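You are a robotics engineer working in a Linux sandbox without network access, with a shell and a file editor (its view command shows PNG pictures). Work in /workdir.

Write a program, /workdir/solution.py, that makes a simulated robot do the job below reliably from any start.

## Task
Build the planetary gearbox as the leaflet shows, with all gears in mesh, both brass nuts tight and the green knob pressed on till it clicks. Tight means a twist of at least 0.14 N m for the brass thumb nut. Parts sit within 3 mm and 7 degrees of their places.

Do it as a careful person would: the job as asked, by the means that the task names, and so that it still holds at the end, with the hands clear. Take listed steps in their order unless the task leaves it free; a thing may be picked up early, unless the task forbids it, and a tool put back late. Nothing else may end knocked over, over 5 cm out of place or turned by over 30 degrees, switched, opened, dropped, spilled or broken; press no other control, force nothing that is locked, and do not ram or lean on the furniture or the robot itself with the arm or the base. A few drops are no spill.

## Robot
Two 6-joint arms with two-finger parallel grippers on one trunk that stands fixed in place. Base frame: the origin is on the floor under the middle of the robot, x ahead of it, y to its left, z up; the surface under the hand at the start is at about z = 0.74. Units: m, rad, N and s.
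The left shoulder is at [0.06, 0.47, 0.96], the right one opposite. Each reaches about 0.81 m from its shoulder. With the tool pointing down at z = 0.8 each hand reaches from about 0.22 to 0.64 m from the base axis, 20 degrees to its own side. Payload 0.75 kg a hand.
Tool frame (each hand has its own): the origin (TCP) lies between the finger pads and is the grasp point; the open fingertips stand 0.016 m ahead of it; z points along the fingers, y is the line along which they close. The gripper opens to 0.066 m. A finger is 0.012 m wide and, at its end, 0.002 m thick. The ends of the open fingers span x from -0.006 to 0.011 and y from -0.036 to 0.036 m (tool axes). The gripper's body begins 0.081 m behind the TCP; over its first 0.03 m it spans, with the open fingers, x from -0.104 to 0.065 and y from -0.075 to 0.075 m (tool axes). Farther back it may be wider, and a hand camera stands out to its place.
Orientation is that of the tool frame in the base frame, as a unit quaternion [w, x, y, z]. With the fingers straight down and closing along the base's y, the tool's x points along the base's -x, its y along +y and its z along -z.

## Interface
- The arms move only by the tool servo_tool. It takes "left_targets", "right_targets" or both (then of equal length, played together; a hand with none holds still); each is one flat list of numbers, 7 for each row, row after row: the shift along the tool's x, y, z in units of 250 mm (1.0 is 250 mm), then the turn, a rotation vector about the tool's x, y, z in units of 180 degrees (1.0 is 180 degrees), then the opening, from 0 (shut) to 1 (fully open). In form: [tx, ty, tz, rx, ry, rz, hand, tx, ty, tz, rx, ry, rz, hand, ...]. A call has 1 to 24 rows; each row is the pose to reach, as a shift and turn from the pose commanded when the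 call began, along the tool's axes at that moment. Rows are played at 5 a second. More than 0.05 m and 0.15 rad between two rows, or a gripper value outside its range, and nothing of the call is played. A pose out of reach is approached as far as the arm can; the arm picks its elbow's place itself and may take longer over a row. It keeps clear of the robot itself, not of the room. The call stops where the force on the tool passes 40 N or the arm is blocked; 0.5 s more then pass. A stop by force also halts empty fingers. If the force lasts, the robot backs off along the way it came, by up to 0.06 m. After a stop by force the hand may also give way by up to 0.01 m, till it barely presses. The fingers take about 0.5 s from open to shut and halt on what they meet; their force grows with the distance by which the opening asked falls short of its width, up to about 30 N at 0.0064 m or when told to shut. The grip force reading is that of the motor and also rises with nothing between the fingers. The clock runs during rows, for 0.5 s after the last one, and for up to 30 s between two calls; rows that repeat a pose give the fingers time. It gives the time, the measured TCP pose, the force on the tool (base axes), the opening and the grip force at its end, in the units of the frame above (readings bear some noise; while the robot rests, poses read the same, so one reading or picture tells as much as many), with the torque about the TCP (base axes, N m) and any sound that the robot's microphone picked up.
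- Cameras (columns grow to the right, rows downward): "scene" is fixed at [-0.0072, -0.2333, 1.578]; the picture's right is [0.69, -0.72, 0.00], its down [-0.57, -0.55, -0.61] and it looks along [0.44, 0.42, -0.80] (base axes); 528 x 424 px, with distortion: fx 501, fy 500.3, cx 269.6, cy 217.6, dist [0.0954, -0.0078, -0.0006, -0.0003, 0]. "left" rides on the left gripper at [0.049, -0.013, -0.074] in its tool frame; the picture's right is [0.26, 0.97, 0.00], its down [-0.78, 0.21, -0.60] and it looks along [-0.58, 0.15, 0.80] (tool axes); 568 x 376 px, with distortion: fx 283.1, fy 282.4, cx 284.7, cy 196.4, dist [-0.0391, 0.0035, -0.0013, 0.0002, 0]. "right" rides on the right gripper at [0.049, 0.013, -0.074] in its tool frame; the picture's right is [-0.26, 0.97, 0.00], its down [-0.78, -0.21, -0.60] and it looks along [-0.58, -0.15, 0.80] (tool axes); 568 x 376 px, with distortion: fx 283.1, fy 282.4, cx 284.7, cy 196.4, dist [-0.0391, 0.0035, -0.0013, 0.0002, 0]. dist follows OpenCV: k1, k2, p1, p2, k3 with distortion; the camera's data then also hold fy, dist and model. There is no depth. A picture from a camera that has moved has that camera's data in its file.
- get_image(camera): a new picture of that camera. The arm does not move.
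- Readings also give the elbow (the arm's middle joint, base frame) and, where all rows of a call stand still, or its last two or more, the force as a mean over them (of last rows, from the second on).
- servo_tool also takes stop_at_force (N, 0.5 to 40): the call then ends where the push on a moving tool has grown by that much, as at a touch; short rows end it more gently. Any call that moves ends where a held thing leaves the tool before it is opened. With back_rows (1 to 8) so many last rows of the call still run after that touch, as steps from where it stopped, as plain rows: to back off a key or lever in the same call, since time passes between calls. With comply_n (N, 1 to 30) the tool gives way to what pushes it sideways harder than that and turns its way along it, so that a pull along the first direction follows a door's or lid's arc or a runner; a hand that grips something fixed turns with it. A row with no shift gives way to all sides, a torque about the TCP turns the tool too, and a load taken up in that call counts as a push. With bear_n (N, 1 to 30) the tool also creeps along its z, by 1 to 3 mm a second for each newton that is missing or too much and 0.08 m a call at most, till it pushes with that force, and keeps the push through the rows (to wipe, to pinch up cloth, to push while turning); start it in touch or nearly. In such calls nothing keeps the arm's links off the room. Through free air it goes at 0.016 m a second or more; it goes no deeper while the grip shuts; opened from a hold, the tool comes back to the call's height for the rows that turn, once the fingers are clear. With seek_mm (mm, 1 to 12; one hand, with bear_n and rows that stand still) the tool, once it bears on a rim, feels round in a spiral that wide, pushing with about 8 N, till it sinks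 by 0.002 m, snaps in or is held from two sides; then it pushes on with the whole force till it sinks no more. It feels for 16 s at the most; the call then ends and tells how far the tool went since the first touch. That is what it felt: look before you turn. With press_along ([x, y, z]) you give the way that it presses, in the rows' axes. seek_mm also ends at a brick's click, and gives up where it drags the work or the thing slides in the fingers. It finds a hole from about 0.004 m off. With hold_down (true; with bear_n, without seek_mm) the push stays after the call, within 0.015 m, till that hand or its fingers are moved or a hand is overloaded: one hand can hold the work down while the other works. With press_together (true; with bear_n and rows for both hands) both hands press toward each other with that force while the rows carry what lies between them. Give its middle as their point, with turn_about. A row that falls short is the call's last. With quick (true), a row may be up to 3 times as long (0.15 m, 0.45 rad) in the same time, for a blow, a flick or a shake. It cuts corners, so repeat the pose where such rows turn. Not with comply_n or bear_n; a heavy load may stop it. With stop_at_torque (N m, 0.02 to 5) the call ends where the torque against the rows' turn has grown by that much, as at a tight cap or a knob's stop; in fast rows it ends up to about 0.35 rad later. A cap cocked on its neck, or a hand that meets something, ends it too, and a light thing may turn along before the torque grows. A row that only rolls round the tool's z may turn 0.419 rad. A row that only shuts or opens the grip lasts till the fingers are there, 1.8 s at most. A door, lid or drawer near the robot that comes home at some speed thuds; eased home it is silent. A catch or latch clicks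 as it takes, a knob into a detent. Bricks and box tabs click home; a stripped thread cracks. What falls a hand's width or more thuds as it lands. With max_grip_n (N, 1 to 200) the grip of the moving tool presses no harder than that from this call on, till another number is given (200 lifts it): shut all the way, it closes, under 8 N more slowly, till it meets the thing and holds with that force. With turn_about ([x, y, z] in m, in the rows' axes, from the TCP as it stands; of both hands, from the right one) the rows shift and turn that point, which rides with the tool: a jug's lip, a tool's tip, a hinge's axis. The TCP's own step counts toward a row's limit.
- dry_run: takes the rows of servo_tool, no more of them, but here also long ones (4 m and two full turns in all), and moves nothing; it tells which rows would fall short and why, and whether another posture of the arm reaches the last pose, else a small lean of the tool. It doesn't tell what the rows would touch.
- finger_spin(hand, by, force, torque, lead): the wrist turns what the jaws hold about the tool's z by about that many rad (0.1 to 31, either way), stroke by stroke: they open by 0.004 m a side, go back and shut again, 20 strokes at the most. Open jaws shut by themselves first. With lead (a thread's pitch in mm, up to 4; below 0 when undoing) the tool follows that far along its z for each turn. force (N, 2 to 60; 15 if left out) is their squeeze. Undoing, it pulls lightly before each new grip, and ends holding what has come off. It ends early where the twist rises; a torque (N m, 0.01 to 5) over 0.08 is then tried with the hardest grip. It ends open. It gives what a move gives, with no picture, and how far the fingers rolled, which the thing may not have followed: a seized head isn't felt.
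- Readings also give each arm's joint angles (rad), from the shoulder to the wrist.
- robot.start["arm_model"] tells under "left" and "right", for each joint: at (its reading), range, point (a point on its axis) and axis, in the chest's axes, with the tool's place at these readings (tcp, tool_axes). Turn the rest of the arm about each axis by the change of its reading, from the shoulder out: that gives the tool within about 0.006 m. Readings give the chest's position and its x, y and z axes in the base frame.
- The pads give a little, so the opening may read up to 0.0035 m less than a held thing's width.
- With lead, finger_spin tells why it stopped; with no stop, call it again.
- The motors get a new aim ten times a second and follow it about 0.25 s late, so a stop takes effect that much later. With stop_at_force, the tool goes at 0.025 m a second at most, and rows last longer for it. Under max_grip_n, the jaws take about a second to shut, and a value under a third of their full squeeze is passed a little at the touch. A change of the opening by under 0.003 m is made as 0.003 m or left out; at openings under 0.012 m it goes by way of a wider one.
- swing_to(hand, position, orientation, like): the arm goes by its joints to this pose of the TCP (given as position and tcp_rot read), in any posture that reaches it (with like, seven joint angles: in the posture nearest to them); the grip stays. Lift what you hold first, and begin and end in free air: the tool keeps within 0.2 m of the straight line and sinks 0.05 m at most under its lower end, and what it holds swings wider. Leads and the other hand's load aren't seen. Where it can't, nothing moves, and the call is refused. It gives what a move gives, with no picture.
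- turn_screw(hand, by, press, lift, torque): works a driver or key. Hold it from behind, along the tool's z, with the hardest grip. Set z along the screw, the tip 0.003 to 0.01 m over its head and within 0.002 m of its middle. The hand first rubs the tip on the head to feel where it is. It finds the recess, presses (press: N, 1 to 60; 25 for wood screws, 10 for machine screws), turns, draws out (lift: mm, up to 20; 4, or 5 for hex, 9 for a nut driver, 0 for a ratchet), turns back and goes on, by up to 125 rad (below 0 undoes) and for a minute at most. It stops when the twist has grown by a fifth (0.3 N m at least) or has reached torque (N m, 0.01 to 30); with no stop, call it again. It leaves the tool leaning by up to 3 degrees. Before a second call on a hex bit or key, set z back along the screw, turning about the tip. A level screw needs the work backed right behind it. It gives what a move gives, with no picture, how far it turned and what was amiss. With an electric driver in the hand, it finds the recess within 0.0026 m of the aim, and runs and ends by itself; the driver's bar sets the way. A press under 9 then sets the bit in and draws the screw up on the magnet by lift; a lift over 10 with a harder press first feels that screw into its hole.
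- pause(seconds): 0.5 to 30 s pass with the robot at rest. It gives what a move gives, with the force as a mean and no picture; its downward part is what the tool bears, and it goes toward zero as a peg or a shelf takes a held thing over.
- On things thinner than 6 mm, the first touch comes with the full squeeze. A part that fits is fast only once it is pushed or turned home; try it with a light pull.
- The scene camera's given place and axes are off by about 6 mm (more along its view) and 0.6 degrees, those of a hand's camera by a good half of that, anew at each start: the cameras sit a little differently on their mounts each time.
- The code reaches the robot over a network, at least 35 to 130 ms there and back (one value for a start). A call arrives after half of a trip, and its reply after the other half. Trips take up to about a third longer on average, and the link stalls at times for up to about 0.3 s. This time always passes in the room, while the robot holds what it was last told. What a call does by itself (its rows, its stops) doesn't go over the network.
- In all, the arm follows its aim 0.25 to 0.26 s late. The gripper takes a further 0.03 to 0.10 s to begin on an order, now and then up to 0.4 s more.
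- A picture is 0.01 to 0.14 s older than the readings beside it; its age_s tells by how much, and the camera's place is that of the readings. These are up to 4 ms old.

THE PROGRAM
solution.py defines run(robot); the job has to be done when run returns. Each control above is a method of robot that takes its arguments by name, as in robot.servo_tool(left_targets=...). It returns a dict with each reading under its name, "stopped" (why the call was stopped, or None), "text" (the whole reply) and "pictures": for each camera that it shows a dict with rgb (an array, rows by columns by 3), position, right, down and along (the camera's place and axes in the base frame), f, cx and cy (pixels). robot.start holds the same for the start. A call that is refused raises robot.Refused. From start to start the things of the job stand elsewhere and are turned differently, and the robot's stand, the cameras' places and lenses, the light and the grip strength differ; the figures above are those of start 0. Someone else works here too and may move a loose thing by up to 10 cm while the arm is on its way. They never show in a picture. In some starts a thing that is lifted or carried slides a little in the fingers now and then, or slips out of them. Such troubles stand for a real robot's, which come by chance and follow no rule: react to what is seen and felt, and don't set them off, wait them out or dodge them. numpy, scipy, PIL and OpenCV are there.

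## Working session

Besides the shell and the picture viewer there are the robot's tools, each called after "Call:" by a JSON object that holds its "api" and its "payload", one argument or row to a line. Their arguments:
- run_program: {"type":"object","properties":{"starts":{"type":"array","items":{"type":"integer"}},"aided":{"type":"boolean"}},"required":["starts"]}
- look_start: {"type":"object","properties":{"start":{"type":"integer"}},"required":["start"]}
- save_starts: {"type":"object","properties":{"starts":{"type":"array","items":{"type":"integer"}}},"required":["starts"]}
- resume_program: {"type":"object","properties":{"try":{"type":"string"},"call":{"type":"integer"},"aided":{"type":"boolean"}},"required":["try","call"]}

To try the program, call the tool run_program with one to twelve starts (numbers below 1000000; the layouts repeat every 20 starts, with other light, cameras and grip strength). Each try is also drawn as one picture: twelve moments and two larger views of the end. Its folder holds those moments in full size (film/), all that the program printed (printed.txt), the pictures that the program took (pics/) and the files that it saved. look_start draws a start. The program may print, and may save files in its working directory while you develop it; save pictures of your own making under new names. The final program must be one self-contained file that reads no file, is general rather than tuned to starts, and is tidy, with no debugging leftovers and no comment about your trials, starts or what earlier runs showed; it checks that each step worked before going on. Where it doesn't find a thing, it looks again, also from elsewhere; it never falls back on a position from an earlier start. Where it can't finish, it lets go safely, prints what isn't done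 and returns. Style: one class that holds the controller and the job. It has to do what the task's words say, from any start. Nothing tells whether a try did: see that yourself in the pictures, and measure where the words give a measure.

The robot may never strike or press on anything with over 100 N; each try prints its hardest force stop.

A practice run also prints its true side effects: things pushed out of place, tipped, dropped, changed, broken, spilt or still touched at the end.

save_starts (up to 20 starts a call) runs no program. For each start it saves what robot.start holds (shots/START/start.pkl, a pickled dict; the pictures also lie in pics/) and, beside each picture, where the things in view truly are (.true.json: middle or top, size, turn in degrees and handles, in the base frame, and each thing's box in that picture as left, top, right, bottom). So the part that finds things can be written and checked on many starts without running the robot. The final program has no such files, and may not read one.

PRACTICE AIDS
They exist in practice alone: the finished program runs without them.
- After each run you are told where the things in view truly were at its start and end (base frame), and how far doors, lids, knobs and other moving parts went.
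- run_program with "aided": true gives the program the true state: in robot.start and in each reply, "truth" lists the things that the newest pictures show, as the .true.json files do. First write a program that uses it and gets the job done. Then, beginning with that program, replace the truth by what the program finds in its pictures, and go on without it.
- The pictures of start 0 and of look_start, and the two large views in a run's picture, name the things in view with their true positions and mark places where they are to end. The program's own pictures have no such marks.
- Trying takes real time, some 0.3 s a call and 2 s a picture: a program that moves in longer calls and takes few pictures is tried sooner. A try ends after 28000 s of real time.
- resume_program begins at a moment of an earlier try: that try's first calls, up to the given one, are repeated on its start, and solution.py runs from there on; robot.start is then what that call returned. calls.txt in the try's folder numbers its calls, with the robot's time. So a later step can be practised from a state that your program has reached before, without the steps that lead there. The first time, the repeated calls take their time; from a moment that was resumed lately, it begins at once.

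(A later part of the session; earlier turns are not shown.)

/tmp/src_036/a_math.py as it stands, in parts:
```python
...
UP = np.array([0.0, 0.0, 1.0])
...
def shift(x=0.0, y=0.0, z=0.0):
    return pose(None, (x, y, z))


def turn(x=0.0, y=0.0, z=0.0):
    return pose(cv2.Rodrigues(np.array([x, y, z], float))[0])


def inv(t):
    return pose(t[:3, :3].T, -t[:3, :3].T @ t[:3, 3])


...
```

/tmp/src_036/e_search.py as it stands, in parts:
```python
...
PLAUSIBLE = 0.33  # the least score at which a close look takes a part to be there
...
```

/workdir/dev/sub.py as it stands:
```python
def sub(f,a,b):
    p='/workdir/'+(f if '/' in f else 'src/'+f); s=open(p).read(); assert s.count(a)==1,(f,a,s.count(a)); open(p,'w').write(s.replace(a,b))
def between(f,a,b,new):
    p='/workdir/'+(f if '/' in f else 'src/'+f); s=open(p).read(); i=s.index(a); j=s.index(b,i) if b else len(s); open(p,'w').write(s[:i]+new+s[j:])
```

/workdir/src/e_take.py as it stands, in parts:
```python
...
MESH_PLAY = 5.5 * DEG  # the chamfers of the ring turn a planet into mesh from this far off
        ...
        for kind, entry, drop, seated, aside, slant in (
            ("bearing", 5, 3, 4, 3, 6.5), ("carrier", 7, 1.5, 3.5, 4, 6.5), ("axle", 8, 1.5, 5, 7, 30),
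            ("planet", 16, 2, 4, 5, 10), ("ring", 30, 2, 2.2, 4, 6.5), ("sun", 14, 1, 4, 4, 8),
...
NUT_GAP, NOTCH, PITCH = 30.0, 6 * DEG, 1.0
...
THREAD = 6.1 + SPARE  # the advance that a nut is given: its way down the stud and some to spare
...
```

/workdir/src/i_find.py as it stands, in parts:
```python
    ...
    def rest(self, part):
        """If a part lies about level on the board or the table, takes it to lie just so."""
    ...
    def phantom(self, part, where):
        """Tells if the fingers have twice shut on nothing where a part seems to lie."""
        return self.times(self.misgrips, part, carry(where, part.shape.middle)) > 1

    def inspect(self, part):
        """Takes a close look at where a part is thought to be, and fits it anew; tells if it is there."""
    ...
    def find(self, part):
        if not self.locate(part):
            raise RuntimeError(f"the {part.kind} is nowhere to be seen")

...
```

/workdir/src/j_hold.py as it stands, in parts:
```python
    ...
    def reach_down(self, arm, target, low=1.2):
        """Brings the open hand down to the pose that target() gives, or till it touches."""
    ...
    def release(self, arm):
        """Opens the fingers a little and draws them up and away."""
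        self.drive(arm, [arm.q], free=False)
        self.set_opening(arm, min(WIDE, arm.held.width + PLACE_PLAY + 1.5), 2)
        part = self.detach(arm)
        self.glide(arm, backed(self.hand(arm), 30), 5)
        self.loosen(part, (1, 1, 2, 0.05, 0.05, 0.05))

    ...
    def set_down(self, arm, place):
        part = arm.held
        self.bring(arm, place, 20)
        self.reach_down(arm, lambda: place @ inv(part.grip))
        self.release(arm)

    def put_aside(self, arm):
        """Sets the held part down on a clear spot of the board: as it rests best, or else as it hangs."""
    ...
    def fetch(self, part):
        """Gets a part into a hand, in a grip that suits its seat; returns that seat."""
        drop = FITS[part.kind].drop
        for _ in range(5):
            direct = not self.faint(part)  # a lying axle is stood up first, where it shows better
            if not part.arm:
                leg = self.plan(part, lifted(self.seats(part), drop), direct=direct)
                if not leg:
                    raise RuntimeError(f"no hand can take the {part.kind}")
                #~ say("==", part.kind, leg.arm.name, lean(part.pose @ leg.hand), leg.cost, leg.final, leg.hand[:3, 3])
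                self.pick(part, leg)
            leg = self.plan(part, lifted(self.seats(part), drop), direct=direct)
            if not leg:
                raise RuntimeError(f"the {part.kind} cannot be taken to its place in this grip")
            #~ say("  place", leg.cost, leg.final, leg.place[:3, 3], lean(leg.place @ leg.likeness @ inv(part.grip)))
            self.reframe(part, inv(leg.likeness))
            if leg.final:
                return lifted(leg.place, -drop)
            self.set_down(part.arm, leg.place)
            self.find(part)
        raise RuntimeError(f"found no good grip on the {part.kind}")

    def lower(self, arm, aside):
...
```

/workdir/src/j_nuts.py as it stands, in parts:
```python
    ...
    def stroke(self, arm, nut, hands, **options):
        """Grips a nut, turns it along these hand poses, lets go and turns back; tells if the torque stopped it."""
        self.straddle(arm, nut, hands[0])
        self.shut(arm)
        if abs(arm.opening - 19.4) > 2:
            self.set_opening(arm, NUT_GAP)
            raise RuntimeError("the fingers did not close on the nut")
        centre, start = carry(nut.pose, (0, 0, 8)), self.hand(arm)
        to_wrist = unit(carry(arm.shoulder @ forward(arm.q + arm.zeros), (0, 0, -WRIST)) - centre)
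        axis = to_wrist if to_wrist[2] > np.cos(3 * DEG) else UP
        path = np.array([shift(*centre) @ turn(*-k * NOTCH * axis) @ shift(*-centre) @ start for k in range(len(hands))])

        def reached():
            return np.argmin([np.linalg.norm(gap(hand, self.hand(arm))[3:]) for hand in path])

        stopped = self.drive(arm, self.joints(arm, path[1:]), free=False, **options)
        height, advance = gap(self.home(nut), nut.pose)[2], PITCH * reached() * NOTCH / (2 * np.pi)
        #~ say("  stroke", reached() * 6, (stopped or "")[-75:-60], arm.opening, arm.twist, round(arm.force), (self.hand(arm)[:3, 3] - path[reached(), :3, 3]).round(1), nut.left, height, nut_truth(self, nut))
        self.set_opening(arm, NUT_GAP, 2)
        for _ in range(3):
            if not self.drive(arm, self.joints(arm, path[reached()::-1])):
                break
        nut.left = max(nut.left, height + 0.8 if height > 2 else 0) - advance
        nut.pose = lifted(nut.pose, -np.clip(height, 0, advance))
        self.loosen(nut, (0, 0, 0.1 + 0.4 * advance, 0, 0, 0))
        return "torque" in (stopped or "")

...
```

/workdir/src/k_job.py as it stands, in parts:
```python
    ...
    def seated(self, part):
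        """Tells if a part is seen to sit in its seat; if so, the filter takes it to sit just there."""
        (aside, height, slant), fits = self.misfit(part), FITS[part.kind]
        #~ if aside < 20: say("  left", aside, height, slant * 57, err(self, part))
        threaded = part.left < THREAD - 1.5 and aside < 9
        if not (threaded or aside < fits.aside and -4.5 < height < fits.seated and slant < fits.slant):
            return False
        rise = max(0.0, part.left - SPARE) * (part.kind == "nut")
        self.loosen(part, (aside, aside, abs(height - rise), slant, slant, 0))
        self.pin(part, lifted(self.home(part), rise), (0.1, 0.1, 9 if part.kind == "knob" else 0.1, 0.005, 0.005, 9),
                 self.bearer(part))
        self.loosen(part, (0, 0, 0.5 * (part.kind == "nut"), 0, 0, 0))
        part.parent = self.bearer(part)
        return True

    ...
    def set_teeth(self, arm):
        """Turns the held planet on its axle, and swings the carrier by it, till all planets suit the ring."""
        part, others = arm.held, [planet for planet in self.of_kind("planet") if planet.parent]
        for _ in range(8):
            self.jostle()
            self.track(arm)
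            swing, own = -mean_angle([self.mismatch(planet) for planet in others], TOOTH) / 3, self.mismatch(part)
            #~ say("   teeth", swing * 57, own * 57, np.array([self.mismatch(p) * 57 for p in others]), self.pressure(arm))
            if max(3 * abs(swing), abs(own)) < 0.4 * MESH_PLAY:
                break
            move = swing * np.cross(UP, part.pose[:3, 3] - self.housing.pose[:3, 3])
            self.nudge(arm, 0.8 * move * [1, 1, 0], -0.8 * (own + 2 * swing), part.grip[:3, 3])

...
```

```bash
cd /workdir; cat src/h_look.py src/i_find.py src/i_plan.py
```

```text
    # ------------------------------------------------------------ looking

    def picture(self, arm):
        view = make_view(self.listen(self.robot.get_image(camera=arm.name))["pictures"][arm.name])
        view.arm, view.opening, view.gain = arm, arm.opening, arm.gain
        view.pose = self.hand(arm) @ arm.mount
        view.fingers = finger_planes(arm.mount, arm.opening)
        #~ VIEWS.append(view)
        return view

    def scene(self):
        return [self.board] + self.known()

    def in_sight(self, view, body, farthest=420):
        if self.faint(body) and unit(view.pose[:3, 3] - body.pose[:3, 3])[2] < 0.75:
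            return False
        points = carry(inv(view.pose) @ body.pose, body.shape.sparse)
        return ((points[:, 2] > 20) & (points[:, 2] < farthest) & inside(view, project(view, points))).mean() > 0.1

    def match(self, view):
        """Fits the camera and the known parts to a picture; notes how well each part agrees."""
        arm = view.arm
        bodies = [part for part in self.known() if self.in_sight(view, part)]
        scene, scores = self.scene(), {}
        for _ in range(2):
            slopes = np.vstack([adjoint(arm.mount) @ self.hand_slopes(arm)] + [self.part_slopes(b) for b in bodies])
            spread = slopes @ self.spread @ slopes.T
            free, view.pose = [view] + bodies, self.hand(arm) @ arm.mount
            before = [thing.pose for thing in free]
            blur = max([np.sqrt(np.trace(spread[:3, :3])) / 150 + np.sqrt(np.trace(spread[3:6, 3:6]))]
                       + [np.sqrt(np.trace(spread[k:k + 3, k:k + 3])) / np.linalg.norm(b.pose[:3, 3] - view.pose[:3, 3])
                          for k, b in zip(range(6, 999, 6), bodies)]) * view.focal[0]
            reaches = (12, 6, 3) if blur > 4 else (6, 3)
            noise = block_diag(np.zeros((6, 6)), *(sighting_doubt(view, body) for body in bodies))
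            pull, info, sets = fit([view], [self.board] + bodies, scene, free, spread + noise, reaches)
            scores.update({id(e.body): (agreement(e), len(e.uv)) for e in sets})
            for thing, where in zip(free, before):
                thing.pose = where
            good = [b for b in bodies if scores.get(id(b), (1, 0))[0] > 0.17]
            if len(good) == len(bodies):
                break
            bodies = good
        self.absorb(slopes, pull, np.linalg.solve(np.eye(len(pull)) + info @ noise, info))
        view.pose, view.sets, view.scores = self.hand(arm) @ arm.mount, sets, scores
        return view

    def look(self, arm):
        return self.match(self.picture(arm))

    def balance(self, view):
        """Takes the camera's colour cast from the bare board."""
        uv = np.stack(np.meshgrid(*(np.arange(10, n, 16) for n in view.size)), -1).reshape(-1, 2)
        _, _, paint, light = cast(view, rays(view, uv), self.scene())
        bare = (paint == list(PAINTS).index("wood")) & (light > 0.9)
        if bare.sum() > 30:
            view.gain = np.median(view.image[uv[bare, 1], uv[bare, 0]], 0) / PAINTS["wood"]

    def find_board(self):
        """Finds the board roughly in the fixed camera's picture, which sets the work frame."""
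        view = make_view(self.robot.get_image(camera="scene")["pictures"]["scene"])
        in_base, middle = view.pose, shift(500, 50, 752)
        view.pose, scene = inv(middle) @ in_base, self.scene()
        sets = [expected_edges(view, body, scene, 200) for body in scene]
        offsets = np.stack(np.meshgrid(np.arange(-180, 181, 3), np.arange(-210, 211, 3), [0]), -1).reshape(-1, 3)
        view.pose = shift(*-offsets[sweep(sets, offsets, 1.2).argmax()]) @ view.pose
        self.balance(view)
        spread = np.diag([8, 8, 8, 0.015, 0.015, 0.015]) ** 2
        sets = fit([view], scene, scene, [view], spread, (5, 3))[2]
        found = in_base @ inv(view.pose)
        middle = shift(*found[:2, 3], 752) @ turn(z=heading(found))
        for arm in self.arms:
            arm.shoulder = inv(middle) @ shift(*arm.origin)
        #~ say("board", middle[:3, 3], heading(found), found[2, 3], [round(agreement(e), 2) for e in sets]); view.sets = sets; VIEWS.append(view)
        return view

    def viewpoint(self, arm, point, distance, shun=()):
        """The handiest pose from which a hand's camera sees a point, and its cost.

        It keeps away from the directions to shun.
        """
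        turns = (about(2, np.arange(0, 360, 10) * DEG)[:, None] @ DOWN
                 @ about(1, np.arange(-40, 41, 8) * DEG)).reshape(-1, 4, 4)
        spot = np.array([49 - 0.45 * distance, 0, 0.89 * distance - 90])
        hands = shift(*point) @ turns @ shift(*-spot)
        q = self.joints(arm, hands)
        sight = unit(point - (hands @ arm.mount)[:, :3, 3])
        cost = strain(q) + 3 * (1 + sight[:, 2]) + 0.12 * np.abs(q - arm.q).max(1)
        for direction in shun:
            cost += 1.5 * np.exp(-((sight - direction) ** 2).sum(1) / 0.12)
        k = np.flatnonzero(np.isfinite(cost))
        cost[k] += np.clip(12 - clearance(hands[k], np.vstack(hand_skin(WIDE)), fenced(self.terrain(), 10)), 0, 99)
        return hands[cost.argmin()], cost.min()

    def calibrate(self, arm):
        """Finds the camera's place in the hand from the fingers, and the arm's from the board."""
        given = make_view(self.robot.start["pictures"][arm.name]).pose
        start = self.robot.start
        w, x, y, z = start[arm.name + "_tcp_rot"]
        tool = pose(Rotation.from_quat([x, y, z, w]).as_matrix(), 1000 * np.array(start[arm.name + "_position"]))
        arm.mount, arm.gain = inv(tool @ TIP) @ given, np.ones(3)
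        self.travel(arm, self.viewpoint(arm, (0, 40 * arm.side, 0), 270)[0], 22)
        views = []
        for opening in (22, 36, 50, WIDE):
            self.set_opening(arm, opening)
            views.append(self.picture(arm))
        arm.mount = fit_mount(views, arm.mount)
        view = views[-1]
        view.fingers = finger_planes(arm.mount, view.opening)
        guess, scene, trials = self.hand(arm) @ arm.mount, self.scene(), []
        view.pose = guess
        self.balance(view)
        for roll in (-5, -2, 2, 5):
            view.pose = guess @ turn(z=roll * DEG)
            slide = best_slide([expected_edges(view, body, scene, 200) for body in scene], 60, 3)
            view.pose = view.pose @ turn(slide[1] / view.focal[1], -slide[0] / view.focal[0])
            for reaches, most in (((12, 6), 6), ((4,), 4)):
                sets = fit([view], scene, scene, [view], np.diag([most] * 3 + [most / 150] * 3) ** 2, reaches, 200)[2]
            trials.append((sum(agreement(e) * len(e.uv) for e in sets), view.pose))
        view.pose = max(trials, key=lambda trial: trial[0])[1]
        self.balance(view)
        arm.gain = view.gain
        for _ in range(2):
            self.learn(adjoint(arm.mount) @ self.hand_slopes(arm), gap(self.hand(arm) @ arm.mount, view.pose),
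                       np.repeat([3, 0.015], 3))
        #~ say("calib", arm.name, [round(t[0]) for t in trials], gap(guess, view.pose) * [1, 1, 1, 57, 57, 57], arm.mount[:3, 3], arm.gain)
        return self.match(view)

    def survey(self, arm, distance=235):
        """Pictures of an arm's own half of the table, from above."""
        views = []
        for x, y in ((-130, 30), (-130, 180), (-130, 330), (10, 340), (10, 190), (-50, 260), (-50, 110)):
            self.travel(arm, self.viewpoint(arm, (x, y * arm.side, 0), distance)[0], WIDE)
            views.append(self.look(arm))
        return views


    # ------------------------------------------------------------ finding

    def rest(self, part):
        """If a part lies about level on the board or the table, takes it to lie just so."""
        lying = 90 in LYING.get(part.kind, []) and abs(part.pose[2, 2]) < 0.4
        if lying:
            self.reframe(part, turn(z=np.arctan2(part.pose[2, 1], part.pose[2, 0])))
        shape, where = self.shapes[part.kind], part.pose
        axis = unit(where[:3, 2] * [1, 1, 0]) if lying else np.sign(where[2, 2]) * UP
        middle = carry(where, shape.middle)
        level = shift(*middle) @ turn(*np.cross(where[:3, 2], axis)) @ shift(*-middle) @ where
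        afloat = hold_on(shape, level, narrowed(np.minimum(self.ground, 0), 2))
        if where[:3, 2] @ axis > np.cos(9 * DEG) and abs(afloat) < 3:
            self.pin(part, lifted(level, -afloat), (0.2, 99, 99, 9, 0.01, 9) if lying else (99, 99, 0.1, 0.002, 0.002, 9))

    def settle_on(self, part, score, where):
        self.put(part, where, (1.5, 1.5, 1.5, 0.08, 0.08, 0.08))
        self.rest(part)
        part.score = score

    def views_of(self, points, distance):
        """Pictures of these points, each from another side."""
        views, shun = [], []
        arm = min(self.arms, key=lambda arm: self.viewpoint(arm, points[0], distance)[1] + 0.3 * arm.parked)
        for point in points:
            where, cost = self.viewpoint(arm, point, distance, shun)
            if cost < 20:
                self.travel(arm, where, WIDE)
                views.append(self.look(arm))
                shun.append(unit(point - views[-1].pose[:3, 3]))
        return views

    def candidates(self, part, views, count, near=None):
        """Fits of a part at the likeliest places that these pictures show, the best first."""
        for view in views:
            if view.bare is None:
                read_floor(view, self.board)
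        others = [other for other in self.known() if other is not part]
        found = clues(part.kind, views, others, self.ground)
        if near is None:
            found.sort(key=lambda clue: self.times(self.blanks, part, clue[1:3]))
        else:
            found = [clue for clue in found if 6 < np.hypot(*(clue[1:3] - near[:2])) < 45]
            found = [(1, *near[:2], cue) for cue in range(len(CUES[part.kind][1]))] + found
        fits = [best_pose(part.kind, self.shapes, clue, views, [self.board] + others, self.terrain(without=part))
                for clue in found[:count]]
        kept = []
        for score, where in sorted(fits, key=lambda found: -found[0]):
            spot = carry(where, part.shape.middle)
            if not self.phantom(part, where) and all(np.hypot(*(spot - other)[:2]) > 9 for _, _, other in kept):
                kept.append((score * 0.7 ** (self.times(self.blanks, part, spot) * (near is None)), where, spot))
        return sorted((found[:2] for found in kept), key=lambda found: -found[0])

    def times(self, notes, part, spot):
        """How many of these notes are about this kind of part at this spot."""
        return sum(kind == part.kind and np.hypot(*(place[:2] - spot[:2])) < 10 for kind, place in notes)

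    def phantom(self, part, where):
        """Tells if the fingers have twice shut on nothing where a part seems to lie."""
        return self.times(self.misgrips, part, carry(where, part.shape.middle)) > 1

    def inspect(self, part):
        """Takes a close look at where a part is thought to be, and fits it anew; tells if it is there."""
        spot = carry(part.pose, part.shape.middle)
        self.loosen(part, (1, 1, 1, 0.05, 0.05, 0.05))
        views = self.views_of([spot] * 2, 135 + part.shape.hi[1])
        others = [other for other in self.scene() if other is not part]
        guesses = [part.pose]
        if part is self.next_part() and np.hypot(*(self.home(part)[:2, 3] - spot[:2])) < 15:
            guesses.append(self.home(part))
        fits = [trial(part.kind, self.shapes, where, views, others, (1, 1, 1, 0.03, 0.03, 0.03), (4, 2.5))
                for where in guesses]
        fits[1:] = [(1.08 * score, where) for score, where in fits[1:]]  # of like fits, the seat is the likelier
        fits += self.candidates(part, views, 2 + (part.kind == "axle"), spot)
        score, where = max(fits, key=lambda found: found[0])
        #~ old = part.pose; part.pose = where; say("  inspect", part.kind, np.array([f[0] for f in fits]), err(self, part)); part.pose = old
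        if score < PLAUSIBLE or self.phantom(part, where):
            self.blanks.append((part.kind, spot))
            self.forget(part)
            return False
        self.settle_on(part, score, where)
        return True

    def wider_views(self, part, thorough):
        """Ever wider sets of pictures in which to look for a part."""
        if thorough and part.last is not None:
            around = [np.r_[np.minimum(part.last[:2] + offset, (90, 999)), 0] for offset in spun(box(-45, 45, -45, 45), 0.8)]
            yield self.views_of(around, 250)
        yield self.overview
        for distance in (235, 190) * thorough:
            self.overview = [view for arm in self.arms for view in self.survey(arm, distance)]
            yield self.overview

    def locate(self, part, thorough=True):
        """Makes sure of where a part lies, and searches for it if it is not there; tells if it was found."""
        if part.pose is not None and self.inspect(part):
            return True
        last = part.last
        for views in self.wider_views(part, thorough):
            for k, (score, where) in enumerate(self.candidates(part, views, 20 if part.kind == "axle" else 4)[:3]):
                if score > 0.5 * PLAUSIBLE or k == 0:
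                    self.settle_on(part, score, where)
                    if self.inspect(part):
                        return True
        part.last = last
        return False

    def find(self, part):
        if not self.locate(part):
            raise RuntimeError(f"the {part.kind} is nowhere to be seen")

    def take_stock(self):
        """Calibrates both arms, surveys the table and finds all the parts."""
        for arm in self.arms:
            self.swing(arm, self.parking(arm))
            arm.parked = True
        self.find_board()
        self.overview = [view for arm in self.arms[::-1] for view in [self.calibrate(arm)] + self.survey(arm)]
        for kind in CUES:
            parts = [part for part in self.parts if part.kind == kind]
            fits = self.candidates(parts[0], self.overview, 24 if kind == "axle" else len(parts) + 1)
            for part, (score, where) in zip(parts, fits):
                if score > 0.5 * PLAUSIBLE:
                    self.settle_on(part, score, where)
                    #~ say("found", kind, score, err(self, part))
            for part in parts:
                if part.score < 1.1 * PLAUSIBLE:
                    self.locate(part, thorough=False)

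    # ------------------------------------------------------------ planning

    def obstacles(self, part):
        height = self.terrain(without=part)
        return [fenced(height, radius) for radius in (1, 4, 9)]

    def hand_costs(self, arm, hands, opening, maps):
        """What speaks against these hand poses: strained joints, tight room, a low camera, earlier setbacks."""
        costs = np.full(len(hands), np.inf)
        k = np.flatnonzero(hands[:, 2, 2] < -STEEPEST)
        costs[k] = (strain(self.joints(arm, hands[k])) + 0.5 * strain(self.joints(arm, lifted(hands[k], 25)))
                    + 1.2 * (1 + hands[k, 2, 2]) + 3 * hands[k, 2, 1] ** 2
                    + 0.8 * (1 + hands[k, 2, :3] @ arm.mount[:3, 2]) + 15 * leaning(hands[k], 55 * DEG))
        for hand in self.setbacks:
            costs[k] += 1.2 * np.exp(-(((hands[k] - hand) / [0.45, 0.45, 0.45, 15]) ** 2).sum((1, 2)))
        tips, rest = hand_skin(opening)
        for points, height, least, enough in ((tips, maps[0], 0, 2.5), (rest, maps[1], 3, 14),
                                              (tips, maps[1], -np.inf, 0), (rest, maps[2], -np.inf, 3)):
            k = np.flatnonzero(np.isfinite(costs))
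            room = clearance(hands[k], points, height)
            lack = np.clip((enough - room) / (enough - least if least > -np.inf else 4), 0, 1)
            costs[k] += np.where(room < least, np.inf, lack ** 2)
        return costs

    def grip_costs(self, arm, poses, same, grips, play, maps, final=False):
        """For each pose of a part and each grip, the least cost and the number of its likeness.

        The final pose calls for fine steering, which a hand does badly when it is strained or leans far.
        """
        costs = np.full((len(poses), len(same), len(grips.hands)), np.inf)
        frames = poses[:, None] @ same
        rise = frames[:, :, 2, :3] @ grips.hands[:, :3, 1:3].transpose(2, 1, 0)[:, None]
        level = np.abs(rise[0]) < np.abs(rise[0]).min(1, keepdims=True) + (0.6 if len(poses) == 1 else 0.05)
        for width in np.unique(grips.widths):
            i, j, k = np.nonzero((rise[1] < -STEEPEST) & level & (grips.widths == width))
            hands = frames[i, j] @ grips.hands[k]
            cost = self.hand_costs(arm, hands, min(WIDE, width + play), maps)
            costs[i, j, k] = 1.5 * cost + 14 * leaning(hands, 44 * DEG) if final else cost
        return costs.min(1) + grips.costs, costs.argmin(1)

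    def free_places(self, part, turns):
        """The poses in which a part, turned in these ways, would touch clear spots of the board near both arms."""
        shape, margin = self.shapes[part.kind], 14 if part.kind in ("axle", "sun") else 6
        height = widened(self.terrain(without=part), margin)
        spots = np.array([shift(x, y) for x in range(-114, 91, 6) for y in range(-270, 271, 6)])
        reach = np.max([np.linalg.norm(spots[:, :3, 3] - arm.shoulder[:3, 3], axis=1) for arm in self.arms], 0)
        spots, places = spots[reach.argsort()], []
        for turned in turns @ shift(*-shape.middle):
            cloud = carry(turned, shape.cloud)
            free = spots[(clearance(spots, thinned(cloud * [1, 1, 0], 4), height) > -0.5)
                         & (spots[:, 0, 3] + max(cloud[:, 0].min(), -30) - margin > -130)]
            for _ in range(20):
                if len(free):
                    places.append(lifted(free[0] @ turned, -cloud[:, 2].min()))
                    free = free[np.hypot(*(free[:, :2, 3] - free[0, :2, 3]).T) > 42]
        return np.reshape(places, (-1, 4, 4))

    def plan(self, part, goals, regrip=True, direct=True):
        """The first leg of the cheapest way to take a part to one of the goals, maybe by new grips.

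        It tells the arm, the hand's pose in the part, the width, and where to take the part.
        """
        shape, maps, grips = self.shapes[part.kind], self.obstacles(part), self.grips[part.kind]
        same, here = likenesses(part.kind, shape), likenesses(part.kind, shape, part.pose)
        if part.arm:
            mine = Record(hands=inv(part.grip)[None], widths=np.array([part.width]), costs=np.zeros(1))
            starts = [(part.arm, mine, np.zeros(1), np.eye(4)[None])]
        else:
            picks = [self.grip_costs(arm, part.pose[None], here, grips, PICK_PLAY, maps) for arm in self.arms]
            starts = [(arm, grips, costs[0], here[which[0]]) for arm, (costs, which) in zip(self.arms, picks)]

        def best_leg(poses, onward, final):
            legs = []
            for arm, held, costs, frames in starts:
                usable = np.flatnonzero(np.isfinite(costs))
                if len(usable) and len(poses):
                    some = Record(**{name: value[usable] for name, value in vars(held).items()})
                    ends, which = self.grip_costs(arm, poses, same, some, PLACE_PLAY, maps, final)
                    total = costs[usable] + ends + onward[:, None]
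                    i, k = np.unravel_index(total.argmin(), total.shape)
                    legs.append(Record(cost=total[i, k], arm=arm, hand=frames[usable[k]] @ some.hands[k], final=final,
                                       width=some.widths[k], goal=i, place=poses[i], likeness=same[which[i, k]]))
            return min(legs, key=lambda leg: leg.cost, default=Record(cost=np.inf))

        leg = best_leg(goals, np.zeros(len(goals)), True) if direct else Record(cost=np.inf)
        if regrip and leg.cost > REGRIP + 1:
            places = self.free_places(part, resting_turns(part.kind))
            ends = np.array([self.grip_costs(arm, goals, same, grips, PLACE_PLAY, maps, True)[0].min(0)
                             for arm in self.arms])
            stops = np.array([self.grip_costs(arm, places, same, grips, PICK_PLAY, maps)[0] for arm in self.arms])
            for _ in range(3 * bool(len(places))):
                onward = (stops + ends[:, None]).min((0, 2)) + REGRIP
                ends = np.minimum(ends, (stops + onward[:, None]).min(1))
            if len(places):
                onward += REGRIP * (not direct) * (places[:, 2, 2] < 0.5)
                leg = min(leg, best_leg(lifted(places, 1), onward, False), key=lambda leg: leg.cost)
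        return leg if np.isfinite(leg.cost) else None
```

```bash
cd /workdir; grep -n "PLAUSIBLE" src/*.py | head -20; cat src/e_search.py; cat dev/hooks.py; cat dev/e_all.py; cat dev/build.py
```

```text
src/e_search.py:12:PLAUSIBLE = 0.33  # the least score at which a close look takes a part to be there
src/i_find.py:78:        if score < PLAUSIBLE or self.phantom(part, where):
src/i_find.py:102:                if score > 0.5 * PLAUSIBLE or k == 0:
src/i_find.py:124:                if score > 0.5 * PLAUSIBLE:
src/i_find.py:128:                if part.score < 1.1 * PLAUSIBLE:
# ---------------------------------------------------------------- searching

NEAR_EDGE = -212
PLAN = np.stack(np.meshgrid(np.arange(NEAR_EDGE, LEAFLET, 1.5), np.arange(-500, 501, 1.5)), -1)
# For each kind: the paint that gives it away, and the rings (height, inner and outer radius) it fills.
CUES = {"cover": ("odd", [(9, 47, 54)]), "ring": ("odd", [(12, 46, 54)]), "carrier": ("teal", [(12, 0, 24)]),
        "sun": ("yellow", [(16, 0, 17)]), "planet": ("orange", [(12, 0, 16)]), "knob": ("green", [(12, 0, 15)]),
        "nut": ("brass", [(10, 0, 10)]), "bearing": ("odd", [(8, 5, 12)]), "axle": ("gleam", [(24, 0, 4.5), (7, 0, 6)])}
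# The turn about its own axis after which a kind looks the same; 0 for a round one.
PERIODS = {"bearing": 0, "carrier": 120 * DEG, "axle": 0, "planet": 30 * DEG, "ring": np.pi, "sun": 30 * DEG,
           "cover": np.pi, "nut": 0, "knob": 0}
PLAUSIBLE = 0.33  # the least score at which a close look takes a part to be there
TWO_FACED = ("bearing", "axle", "planet", "ring")


def grown(mask, radius):
    return widened(mask.astype(np.uint8), radius) > 0


def read_floor(view, board):
    """Notes, at half size, where a picture shows the bare floor's place and how odd it looks there."""
    colours = view.image[::2, ::2] / view.gain
    uv = 2 * np.stack(np.meshgrid(*map(np.arange, colours.shape[1::-1])), -1)
    directions = rays(view, uv.reshape(-1, 2))
    depth, owner, paint, light = (a.reshape(uv.shape[:2]) for a in cast(view, directions, [board]))
    x = view.pose[0, 3] + depth * directions[:, 0].reshape(depth.shape)
    ratio, bare = np.log(colours + 8), np.zeros(depth.shape, bool)
    for name in ("table", "wood"):
        region = ~grown((paint != list(PAINTS).index(name)) | (light < 0.9) | (x < NEAR_EDGE) | (x > LEAFLET), 1)
        if region.sum() > 200:
            ratio[region] -= np.median(ratio[region], 0)
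            bare |= region
    view.hues, view.open = hue(colours), ~grown(owner == -2, 2) & (x < LEAFLET + 8)
    view.brackets = grown(paint == list(PAINTS).index("orange"), 2)
    view.bare = bare & view.open & ~grown(np.linalg.norm(view.hues, axis=2) > 0.14, 3)
    ratio[~view.bare] = 0
    ratio -= (cv2.medianBlur(np.clip(128 + 200 * ratio, 0, 255).astype(np.uint8), 41) - 128.0) / 200
    tint = np.linalg.norm(ratio - ratio.mean(2, keepdims=True), axis=2)
    bright = ratio.mean(2)
    view.odd = {"odd": np.clip((np.abs(bright) + 2 * tint - 0.07) / 0.22, 0, 1),
                "gleam": np.clip((np.maximum(bright, -0.15 * bright) + 2 * tint - 0.07) / 0.22, 0, 1)}


def likeness(view, paint, others):
    """How much each pixel looks like an unknown part of this paint, and which pixels can tell."""
    taken = np.zeros(view.bare.shape, bool)
    for body in others:
        if paint in view.odd or np.linalg.norm(hue(COLOURS[body.shape.paints.max()]) - hue(np.array(PAINTS[paint]))) < 0.1:
            points = carry(inv(view.pose) @ body.pose, body.shape.cloud)
            uv = project(view, points)
            u, v = (uv[inside(view, uv, 1) & (points[:, 2] > 15)] / 2 + 0.5).astype(int).T
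            taken[v, u] = True
    free = ~grown(taken, 2)
    if paint in view.odd:
        return view.odd[paint] * free, view.bare
    wanted = hue(np.array(PAINTS[paint], float))
    along = view.hues @ unit(wanted)
    across = np.linalg.norm(view.hues - along[..., None] * unit(wanted), axis=2)
    like = np.clip(along / np.linalg.norm(wanted) / 0.3 - 1.3, 0, 1) * np.clip(4 - 10 * across / np.maximum(along, 0.01), 0, 1)
    return like * free * ~view.brackets, view.open


def clues(kind, views, others, ground):
    """The likeliest places for a part of this kind: (strength, x, y, number of the cue)."""
    paint, rings = CUES[kind]
    likes = [np.dstack([like * valid, valid]).astype(np.float32)
             for like, valid in (likeness(view, paint, others) for view in views)]
    floor = np.minimum(widened(ground, 0 if kind == "axle" else 6).take(ground_cell(PLAN)), 0)
    found = []
    for number, (height, inner, outer) in enumerate(rings):
        points, total = np.dstack([PLAN, floor + height]), 0
        for view, like in zip(views, likes):
            local = carry(inv(view.pose), points).astype(np.float32)
            uv = project(view, local)
            weight = inside(view, uv) * (local[..., 2] > 15) * np.minimum(250 / np.linalg.norm(local, axis=2), 1.3) ** 4
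            total = total + sample(like, uv / 2) * weight[..., None]
        line = 1.5 * np.arange(-int(outer / 1.5) - 7, int(outer / 1.5) + 8)
        r = np.hypot(*np.meshgrid(line, line))
        means = []
        for mask in ((r >= inner) & (r <= outer), (r > outer + 3) & (r < outer + 9)):
            sums = cv2.filter2D(total, -1, mask / mask.sum())
            means.append(sums[..., 0] / (sums[..., 1] + 0.15))
        cue = (means[0] - (0.2 if paint in PAINTS else 0.7) * means[1]).astype(np.float32)
        peaks = (cue >= widened(cue, int(min(outer, 20) / 1.5) + 3)) & (cue > 0.08)
        found += [(cue[i, j], *PLAN[i, j], number) for i, j in zip(*np.nonzero(peaks))]
    return sorted(found, reverse=True)


def attitudes(kind, cue):
    """The turns in which a part may lie, in two groups, the usual ones first."""
    period = PERIODS[kind]
    spins = np.arange(0, period - 0.01, (7.5 if kind == "ring" else 15) * DEG) if period else [0]

    def tipped(tilts, count, spins):
        return [turn(z=a) @ turn(y=t * DEG) @ turn(z=s - a) for t in tilts for s in spins
                for a in np.arange(count if t % 180 else 1) * 2 * np.pi / count]

    if kind == "axle":
        return ([np.eye(4)], []) if cue == 0 else ([turn(z=a) @ turn(y=-90 * DEG) for a in np.arange(0, 180, 22.5) * DEG], [])
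    if kind in ("ring", "cover"):
        return tipped([0], 1, spins), tipped([180] * (kind == "cover"), 1, spins) + tipped([18], 4, spins[::2])
    if kind == "carrier":
        return tipped([0], 1, spins), tipped([25], 6, spins[::2]) + tipped([180], 1, spins)
    odd = {"sun": [30, 65, 90, 117], "nut": [28, 55, 90, 140], "knob": [28, 55, 90, 150]}.get(kind, [28, 55, 90])
    return tipped([0] if kind in TWO_FACED + ("sun",) else [0, 180], 1, spins), tipped(odd, 8, spins[:1])


def hold_on(shape, where, height):
    """How far a shape at this pose floats above the terrain."""
    return float(clearance(where, shape.cloud, height))


def judge(sets):
    """How well the pictures bear a fit out: the share of its edges that they show, less for few edges."""
    counts = np.array([len(e.uv) for e in sets])
    return float(np.dot([agreement(e) for e in sets], counts) / (counts.sum() + 15))


def shape_at(shapes, kind, where):
    return shapes["streak" if kind == "axle" and abs(where[2, 2]) < 0.4 else kind]


def trial(kind, shapes, where, views, scene, sigma, reaches):
    """Fits a part to the pictures, beginning at a pose; returns its score and pose."""
    body = Record(kind=kind, shape=shape_at(shapes, kind, where), pose=where)
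    sets = fit(views, [body], scene + [body], [body], np.diag(sigma) ** 2, reaches, 110)[2]
    return judge(sets), body.pose


def find_ears(kind, shapes, where, views, scene):
    """Turns a ring or a cover by whole teeth or spokes till its ears lie where the pictures show them."""
    def shown(where):
        body, total = Record(shape=shapes[kind], pose=where), 0.0
        for view in views:
            edges = expected_edges(view, body, scene + [body], 400)
            if len(edges.uv) >= 6:
                edges = find_edges(edges, 3)
                near = (edges.weight * np.exp(-0.3 * edges.found ** 2)).max(1)
                total += (near - 0.15)[np.abs(edges.points[:, 1]) > 55].sum()
        return total

    return max(where @ about(2, np.arange(0, 180, 10 if kind == "ring" else 90) * DEG), key=shown)


def centred(shape, where, views, scene):
    """Shifts a broad part to where the pictures show the most of its edges."""
    body, line = Record(shape=shape, pose=where), np.arange(-12, 12.1, 1.5)
    offsets = np.stack(np.meshgrid(line, line, [0]), -1).reshape(-1, 3)
    sets = [expected_edges(view, body, scene + [body], 200) for view in views]
    answers = [sweep([edges], offsets, 1.3) * len(edges.uv) for edges in sets if len(edges.uv) >= 16]
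    return shift(*offsets[np.sum(answers, 0).argmax()]) @ where if answers else where


def best_pose(kind, shapes, clue, views, scene, height):
    """Tries a part's attitudes at a clue; returns the best fit's score and pose."""
    _, x, y, cue = clue
    shape, over, under, sunk = shapes[kind], widened(height, 2), narrowed(height, 2), narrowed(height, 5)
    spot = np.array([x, y, height.take(ground_cell(np.array([x, y]))) + 8])
    probes = spot + np.c_[disc(min(shape.hi[0], 45)), np.zeros(len(disc(min(shape.hi[0], 45))))]
    shown = [(inside(v, pixels_of(v, probes)) & np.isinf(finger_depth(v, unit(probes - v.pose[:3, 3])))).mean()
             * min(1.0, 230 / np.linalg.norm(spot - v.pose[:3, 3])) ** 1.5 for v in views]
    views = [views[k] for k in np.argsort(shown)[::-1][:4] if shown[k] > 0.15]
    scene = [body for body in scene if body.kind == "board" or np.linalg.norm(body.pose[:2, 3] - spot[:2]) < 140]
    trials = []

    def attempt(where, views, reaches, turning):
        sigma = [4, 4, 3, turning, turning, 0.25 if PERIODS[kind] else 0]
        if kind == "axle":
            sigma = [4, 4, 0.5, 0.02, 0.02, 0] if cue == 0 else [0.5, 4, 4, 0.3, 0.02, 0]
        score, where = trial(kind, shapes, where, views, scene, sigma, reaches)
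        afloat = max(0.0, hold_on(shape, where, over) - 1.5, -hold_on(shape, where, under) - 1.5)
        return score / (1 + (afloat / 5) ** 2) * (1 + 0.04 * where[2, 2]), where

    if kind in ("ring", "cover"):
        x, y = centred(shape, shift(x, y, -hold_on(shape, shift(x, y), sunk)), views, scene)[:2, 3]
    for group in attitudes(kind, cue):
        for attitude in group:
            where = shift(x, y) @ attitude @ shift(z=-shape.middle[2] * (0.75 if kind == "sun" else 1))
            high, low = (-hold_on(shape, where, floor) for floor in (height, sunk))
            trials += [attempt(lifted(where, z), views[:2], (8, 4), 0.03 if abs(where[2, 2]) > 0.99 else 0.25)
                       for z in [high] + [low] * (high - low > 7)]
        trials.sort(key=lambda found: -found[0])
        best = max((attempt(where, views, (4, 2.5), 0.1) for _, where in trials[:3]), key=lambda found: found[0])
        if kind in ("ring", "cover"):
            best = attempt(find_ears(kind, shapes, best[1], views, scene), views, (4, 2.5), 0.1)
        if best[0] > 0.6:
            break
    return best


import pickle,time,traceback,base64,copy
np.set_printoptions(precision=2,suppress=True,linewidth=200)
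class Views(list):
    def append(s,v):
        if OFFLINE: list.append(s,v)
TRACE=[];VIEWS=Views();SAID=[];SNAP=None;SNAPS=[];OFFLINE=False
def say(*a):
    line=f'[{len(TAPE.log)}] '+' '.join('%.2f'%x if isinstance(x,float) else str(x) for x in a); SAID.append(line)
    if OFFLINE: print(line)
    else: open('said.txt','a').write(line+'\n')
def strip(r):
    r=dict(r); r['pictures']={c:{k:v for k,v in p.items() if k!='rgb'} for c,p in r.get('pictures',{}).items()}; return r
class Tape:
    def __init__(s,robot): s.r=robot; s.start=robot.start; s.Refused=robot.Refused; s.log=[]; s.truth=robot.start.get('truth')
    def __getattr__(s,name):
        def call(**k):
            try: r=getattr(s.r,name)(**k)
            except s.Refused as e:
                s.log.append((name,k,str(e))); say('REFUSED',name,str(e)[:300]); raise
            s.log.append((name,k,strip(r)))
            if r.get('truth'): s.truth=r['truth']
            return r
        return call
def snapshot(b,tag):
    say('SNAP',tag)
    d=dict(spread=b.spread.copy(),arms=[{k:copy.deepcopy(v) for k,v in vars(a).items() if k!='held'} for a in b.arms],
           parts=[{k:(v.name if k=='arm' and v else v.slot if k=='parent' and v else copy.deepcopy(v)) for k,v in vars(p).items() if k!='shape'} for p in [b.housing]+b.parts])
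    SNAPS.append((len(TAPE.log),tag,d))
    if tag=='trouble': dump()
def dump():
    if not OFFLINE: pickle.dump(dict(start=strip(TAPE.start),log=TAPE.log,trace=TRACE,snaps=SNAPS,snap=SNAP),open('tape.pkl','wb'))
def restore(b,d):
    b.spread=d['spread'].copy(); b.overview=[]; b.take_stock=lambda:None
    for a,x in zip(b.arms,d['arms']): vars(a).update(copy.deepcopy(x)); a.held=None
    for p,x in zip([b.housing]+b.parts,d['parts']):
        vars(p).update(copy.deepcopy(x))
        if p.parent: p.parent=([b.housing]+b.parts)[(p.parent-42)//6]
        if 'left' not in x: p.left=THREAD
        if 'idling' not in x: p.idling=False
        if 'pushed' not in x: p.pushed=False
        if 'done' not in x: p.done=bool(p.parent)
        if p.pose is not None: p.shape=shape_at(b.shapes,p.kind,p.pose)
        if p.arm: p.arm=[a for a in b.arms if a.name==p.arm][0]; p.arm.held=p; p.shape=b.shapes[p.kind]
def run(robot):
    global TAPE,B
    TAPE=Tape(robot); t=time.process_time()
    try:
        B=GearboxBuilder(TAPE)
        if SNAP: restore(B,pickle.loads(base64.b64decode(SNAP)))
        experiment(B)
    except Exception: 
        say(traceback.format_exc()); print(traceback.format_exc()[-150:])
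    import resource; print('calls',len(TAPE.log),'cpu',round(time.process_time()-t),'MB',resource.getrusage(resource.RUSAGE_SELF).ru_maxrss//1024)
    dump()
NAME={'bearing':'bearing','carrier':'carrier','axle':'axle','planet':'planet gear','ring':'ring gear','sun':'sun','cover':'cover','nut':'nut','knob':'knob','housing':'housing'}
def truths(kind,truth=None):
    T=truth or TAPE.truth or []; O=[t for t in list(T)+list(TAPE.start.get('truth') or []) if 'board' in t['name']]
    if not O: return []
    return [dict(t,at=1000*(np.array(t['centre'])-[*O[0]['centre'][:2],.752])) for t in T if NAME[kind] in t['name']]
def err(b,part):
    T=truths(part.kind)
    if not T: return ''
    m=carry(part.pose,b.shapes[part.kind].middle); t=min(T,key=lambda t:np.linalg.norm(t['at']-m))
    return f"err {(m-t['at']).round(1)} true {t['at'].round(0)} tilt {tilt(part.pose)/DEG:.0f}/{t['tilt']:.0f}"
def cheat(b,V):
    T=[]
    for l in [TAPE.start]+[l[2] for l in TAPE.log]:
        for t in l.get('truth') or []:
            if not any(u['name']==t['name'] and np.linalg.norm(np.subtract(u['centre'],t['centre']))<.004 for u in T): T.append(t)
    for kind in CUES:
        for p,t in zip([p for p in b.parts if p.kind==kind],truths(kind,T)):
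            sc,w=best_pose(kind,b.shapes,(1,*t['at'][:2],int(kind=='axle' and 45<t['tilt']<135)),V,b.scene(),b.terrain())
            if kind in('ring','cover') and t['tilt']<3: w=shift(*t['at'][:2],t['at'][2]-b.shapes[kind].middle[2])@turn(z=(t['yaw']+90)*DEG)
            b.put(p,w,(1.5,1.5,1.5,.08,.08,.08)); b.rest(p); say(kind,sc,w[:3,3],tilt(p.pose)/DEG)
def lean(h): return np.arctan2(h[2,0],-h[2,2])/DEG
FORCE_LEAN=0
def nut_truth(b,p):
    T=truths(p.kind)
    if not T: return ''
    t=min(T,key=lambda t:np.linalg.norm(t['at']-p.pose[:3,3])); return f"true {t['at'].round(0)} yaw {t['yaw']} tilt {t['tilt']}"
def experiment(b): b.build()
"""build.py final | build.py dev EXPERIMENT.py [snapshot.pkl]"""
import sys,glob,re,base64
src=''.join(open(f).read() for f in sorted(glob.glob('/workdir/src/[a-z]_*.py')))
if sys.argv[1]=='final':
    out=re.sub(r'(?m)^ *#~ .*\n','',src)
else:
    out=re.sub(r'(?m)^( *)#~ ',r'\1',src)+'\n\n'+open('/workdir/dev/hooks.py').read()+'\n'+open(sys.argv[2]).read()
    if len(sys.argv)>3: out+='\nSNAP=%r\n'%base64.b64encode(open(sys.argv[3],'rb').read())
open('/workdir/solution.py','w').write(out); compile(out,'solution.py','exec'); print(len(out.splitlines()),'lines')
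```

```bash
cd /workdir; PYTHONPATH=dev:$PYTHONPATH python - <<'EOF'
from sub import *
sub('src/j_hold.py','''        self.reach_down(arm, lambda: place @ inv(part.grip))
        self.release(arm)
''','''        self.reach_down(arm, lambda: place @ inv(part.grip))
        self.release(arm)
        self.rest(part)
''')
sub('src/j_hold.py','''            self.set_down(part.arm, leg.place)
            self.find(part)
''','''            self.set_down(part.arm, leg.place)
            if not self.inspect(part, expected=True):
                self.find(part)
''')
sub('src/i_find.py','def inspect(self, part):','def inspect(self, part, expected=False):')
sub('src/i_find.py','if score < PLAUSIBLE or self.phantom(part, where):','if score < PLAUSIBLE * (0.7 if expected or part.kind == "sun" else 1) or self.phantom(part, where):')
sub('src/k_job.py','''        threaded = part.left < THREAD - 1.5 and aside < 9
        if not (threaded or aside < fits.aside and -4.5 < height < fits.seated and slant < fits.slant):
''','''        fast = aside < 9 and (part.left < THREAD - 1.5 or part.kind == "knob" and self.clicked)
        if not (fast or aside < fits.aside and -9 < height < fits.seated and slant < fits.slant):
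''')
sub('src/k_job.py','< 0.4 * MESH_PLAY','< 0.55 * MESH_PLAY')
sub('src/e_take.py','("axle", 8, 1.5, 5, 7, 30)','("axle", 8, 1.5, 6, 7, 30)')
EOF
grep -n "clicked" src/*.py; sed -n 1,200p src/e_kin.py
```

```text
src/f_core.py:37:        self.clicked, self.blanks, self.misgrips, self.setbacks, self.intent = False, [], [], [], None
src/f_core.py:43:        self.clicked |= any(word in str(reply.get("heard")) for word in ("snap", "click"))
src/j_nuts.py:114:            if self.clicked or self.pressure(arm) > 28:
src/j_nuts.py:119:            #~ say("  press", self.pressure(arm), self.clicked)
src/k_job.py:56:        fast = aside < 9 and (part.left < THREAD - 1.5 or part.kind == "knob" and self.clicked)
src/k_job.py:121:            part.left, part.pushed, part.idling, self.clicked = THREAD, self.halfway(part), False, False
src/k_job.py:139:        if part.kind == "knob" and not self.clicked:
src/k_job.py:149:        if not self.clicked:
src/k_job.py:150:            raise RuntimeError("the knob has not clicked")
# ---------------------------------------------------------------- the arm

UPPER, FOREARM, WRIST = np.array([59.55, 0.0, 300.0]), 300.0, 200.0
TIP = shift(2.3, 0, 16.7)
DOWN = turn(y=np.pi)
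JOINT_LOW = np.array([-2.6, -1.2, 0.47, -2.2, 0.35, -2.9])
JOINT_HIGH = np.array([2.6, 1.19, 2.55, 2.2, 2.05, 2.9])
JOINT_EASE = np.array([0.2, 0.2, 0.42, 0.3, 0.4, 0.12])
TRUNK = (165, -100)  # from the shoulder: the hand must stay ahead of this x or above this z
FINE_JOINTS = np.array([False, True, False, True, True, True])


def about(axis, angles):
    """A stack of poses that turn about one axis."""
    angles = np.asarray(angles, float)
    t = np.tile(np.eye(4), angles.shape + (1, 1))
    i, j = (axis + 1) % 3, (axis + 2) % 3
    t[..., i, i] = t[..., j, j] = np.cos(angles)
    t[..., j, i], t[..., i, j] = np.sin(angles), -np.sin(angles)
    return t


def forward(q):
    """The tool's pose from the shoulder, for joint angles in the right arm's sense."""
    q = np.moveaxis(np.asarray(q, float), -1, 0)
    return (about(2, q[0]) @ about(1, q[1]) @ shift(*UPPER) @ about(1, q[2]) @ shift(z=FOREARM)
            @ about(2, q[3]) @ about(1, q[4]) @ about(2, q[5]) @ shift(z=WRIST))


def backward(tool):
    """The joint angles for tool poses; beyond its reach the arm comes out stretched."""
    x, y, z = np.moveaxis(tool[..., :3, 3] - WRIST * tool[..., :3, 2], -1, 0)
    upper, kink = np.linalg.norm(UPPER), np.arctan2(UPPER[0], UPPER[2])
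    d = np.clip(np.sqrt(x * x + y * y + z * z), 60, upper + FOREARM - 0.8)
    waist = np.arctan2(y, x)
    shoulder = (np.arctan2(np.hypot(x, y), z) - kink
                - np.arccos((upper ** 2 + d * d - FOREARM ** 2) / (2 * upper * d)))
    elbow = np.arccos((d * d - upper ** 2 - FOREARM ** 2) / (2 * upper * FOREARM)) + kink
    m = about(1, -shoulder - elbow) @ about(2, -waist) @ tool
    return np.stack([waist, shoulder, elbow, np.arctan2(m[..., 1, 2], m[..., 0, 2]),
                     np.arccos(np.clip(m[..., 2, 2], -1, 1)),
                     np.arctan2(m[..., 2, 1], -m[..., 2, 0])], -1)


def jacobian(q):
    """The step of the hand, in its own axes, for each radian of each joint."""
    d = inv(forward(q) @ TIP) @ forward(q + 1e-5 * np.eye(6)) @ TIP
    return np.array([d[:, 0, 3], d[:, 1, 3], d[:, 2, 3], d[:, 2, 1], d[:, 0, 2], d[:, 1, 0]]) / 1e-5


def strain(q):
    """A cost for postures that stretch the arm, crowd the trunk or near the joints' ends; infinite beyond these."""
    room = np.minimum(q - JOINT_LOW, JOINT_HIGH - q)
    palm = forward(q) @ [0, 0, -95, 1]
    leeway = np.hypot(np.maximum(palm[..., 0] - TRUNK[0], 0), np.maximum(palm[..., 2] - TRUNK[1], 0))
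    cost = ((np.clip(1 - room / JOINT_EASE, 0, 1) ** 2).sum(-1) + 3 * np.clip((0.82 - q[..., 2]) / 0.3, 0, 9) ** 2
            + 3 * np.clip(2 - leeway / 30, 0, 2) ** 2)
    return np.where(room.min(-1) < 0, np.inf, cost)


def straight(a, b, stride=12.0, twist=0.1):
    """Poses along the straight way from a to b, without a."""
    d = gap(a, b)
    count = int(max(np.linalg.norm(d[:3]) / stride, np.linalg.norm(d[3:]) / twist)) + 1
    return np.array([a @ step(d * k / count) for k in range(1, count + 1)])


def slack(q):
    """How far each joint's aim leads the joint when it moves down (row 0) or up (row 1) in angle."""
    forearm = 3.6 * np.sin(q[1] + q[2])
    load = forearm + 6.6 * np.sin(q[1] + 0.2)
    return 1e-3 * np.array([[-2, -12 - 4.7 * load, -2 - 3 * forearm, -1, -2, -1],
                            [2, 8 - 1.8 * load, 5 - forearm, 1, 0, 1]])


def adjoint(t):
    """Takes a small step in the frame of a parent to the frame that has the pose t in it."""
    r = t[:3, :3].T
    return np.block([[r, r @ np.cross(np.eye(3), -t[:3, 3])], [np.zeros((3, 3)), r]])
```

```bash
cd /workdir; PYTHONPATH=dev:$PYTHONPATH python - <<'EOF'
from sub import *
sub('src/j_nuts.py','''        path = np.array([shift(*centre) @ turn(*-k * NOTCH * axis) @ shift(*-centre) @ start for k in range(len(hands))])
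''','''        path = np.array([shift(*centre - UP * (PITCH * angle / (2 * np.pi) + 0.8 * min(angle, 1))) @ turn(*-angle * axis)
                         @ shift(*-centre) @ start for angle in NOTCH * np.arange(len(hands))])
''')
EOF
python dev/build.py dev dev/e_all.py; rm -rf /tmp/src_039; cp -r src /tmp/src_039; df -h /workdir | tail -1; du -sh runs
```

```text
2377 lines
/dev/vda        252G  7.4G   74G  10% /
4.5G	runs
```

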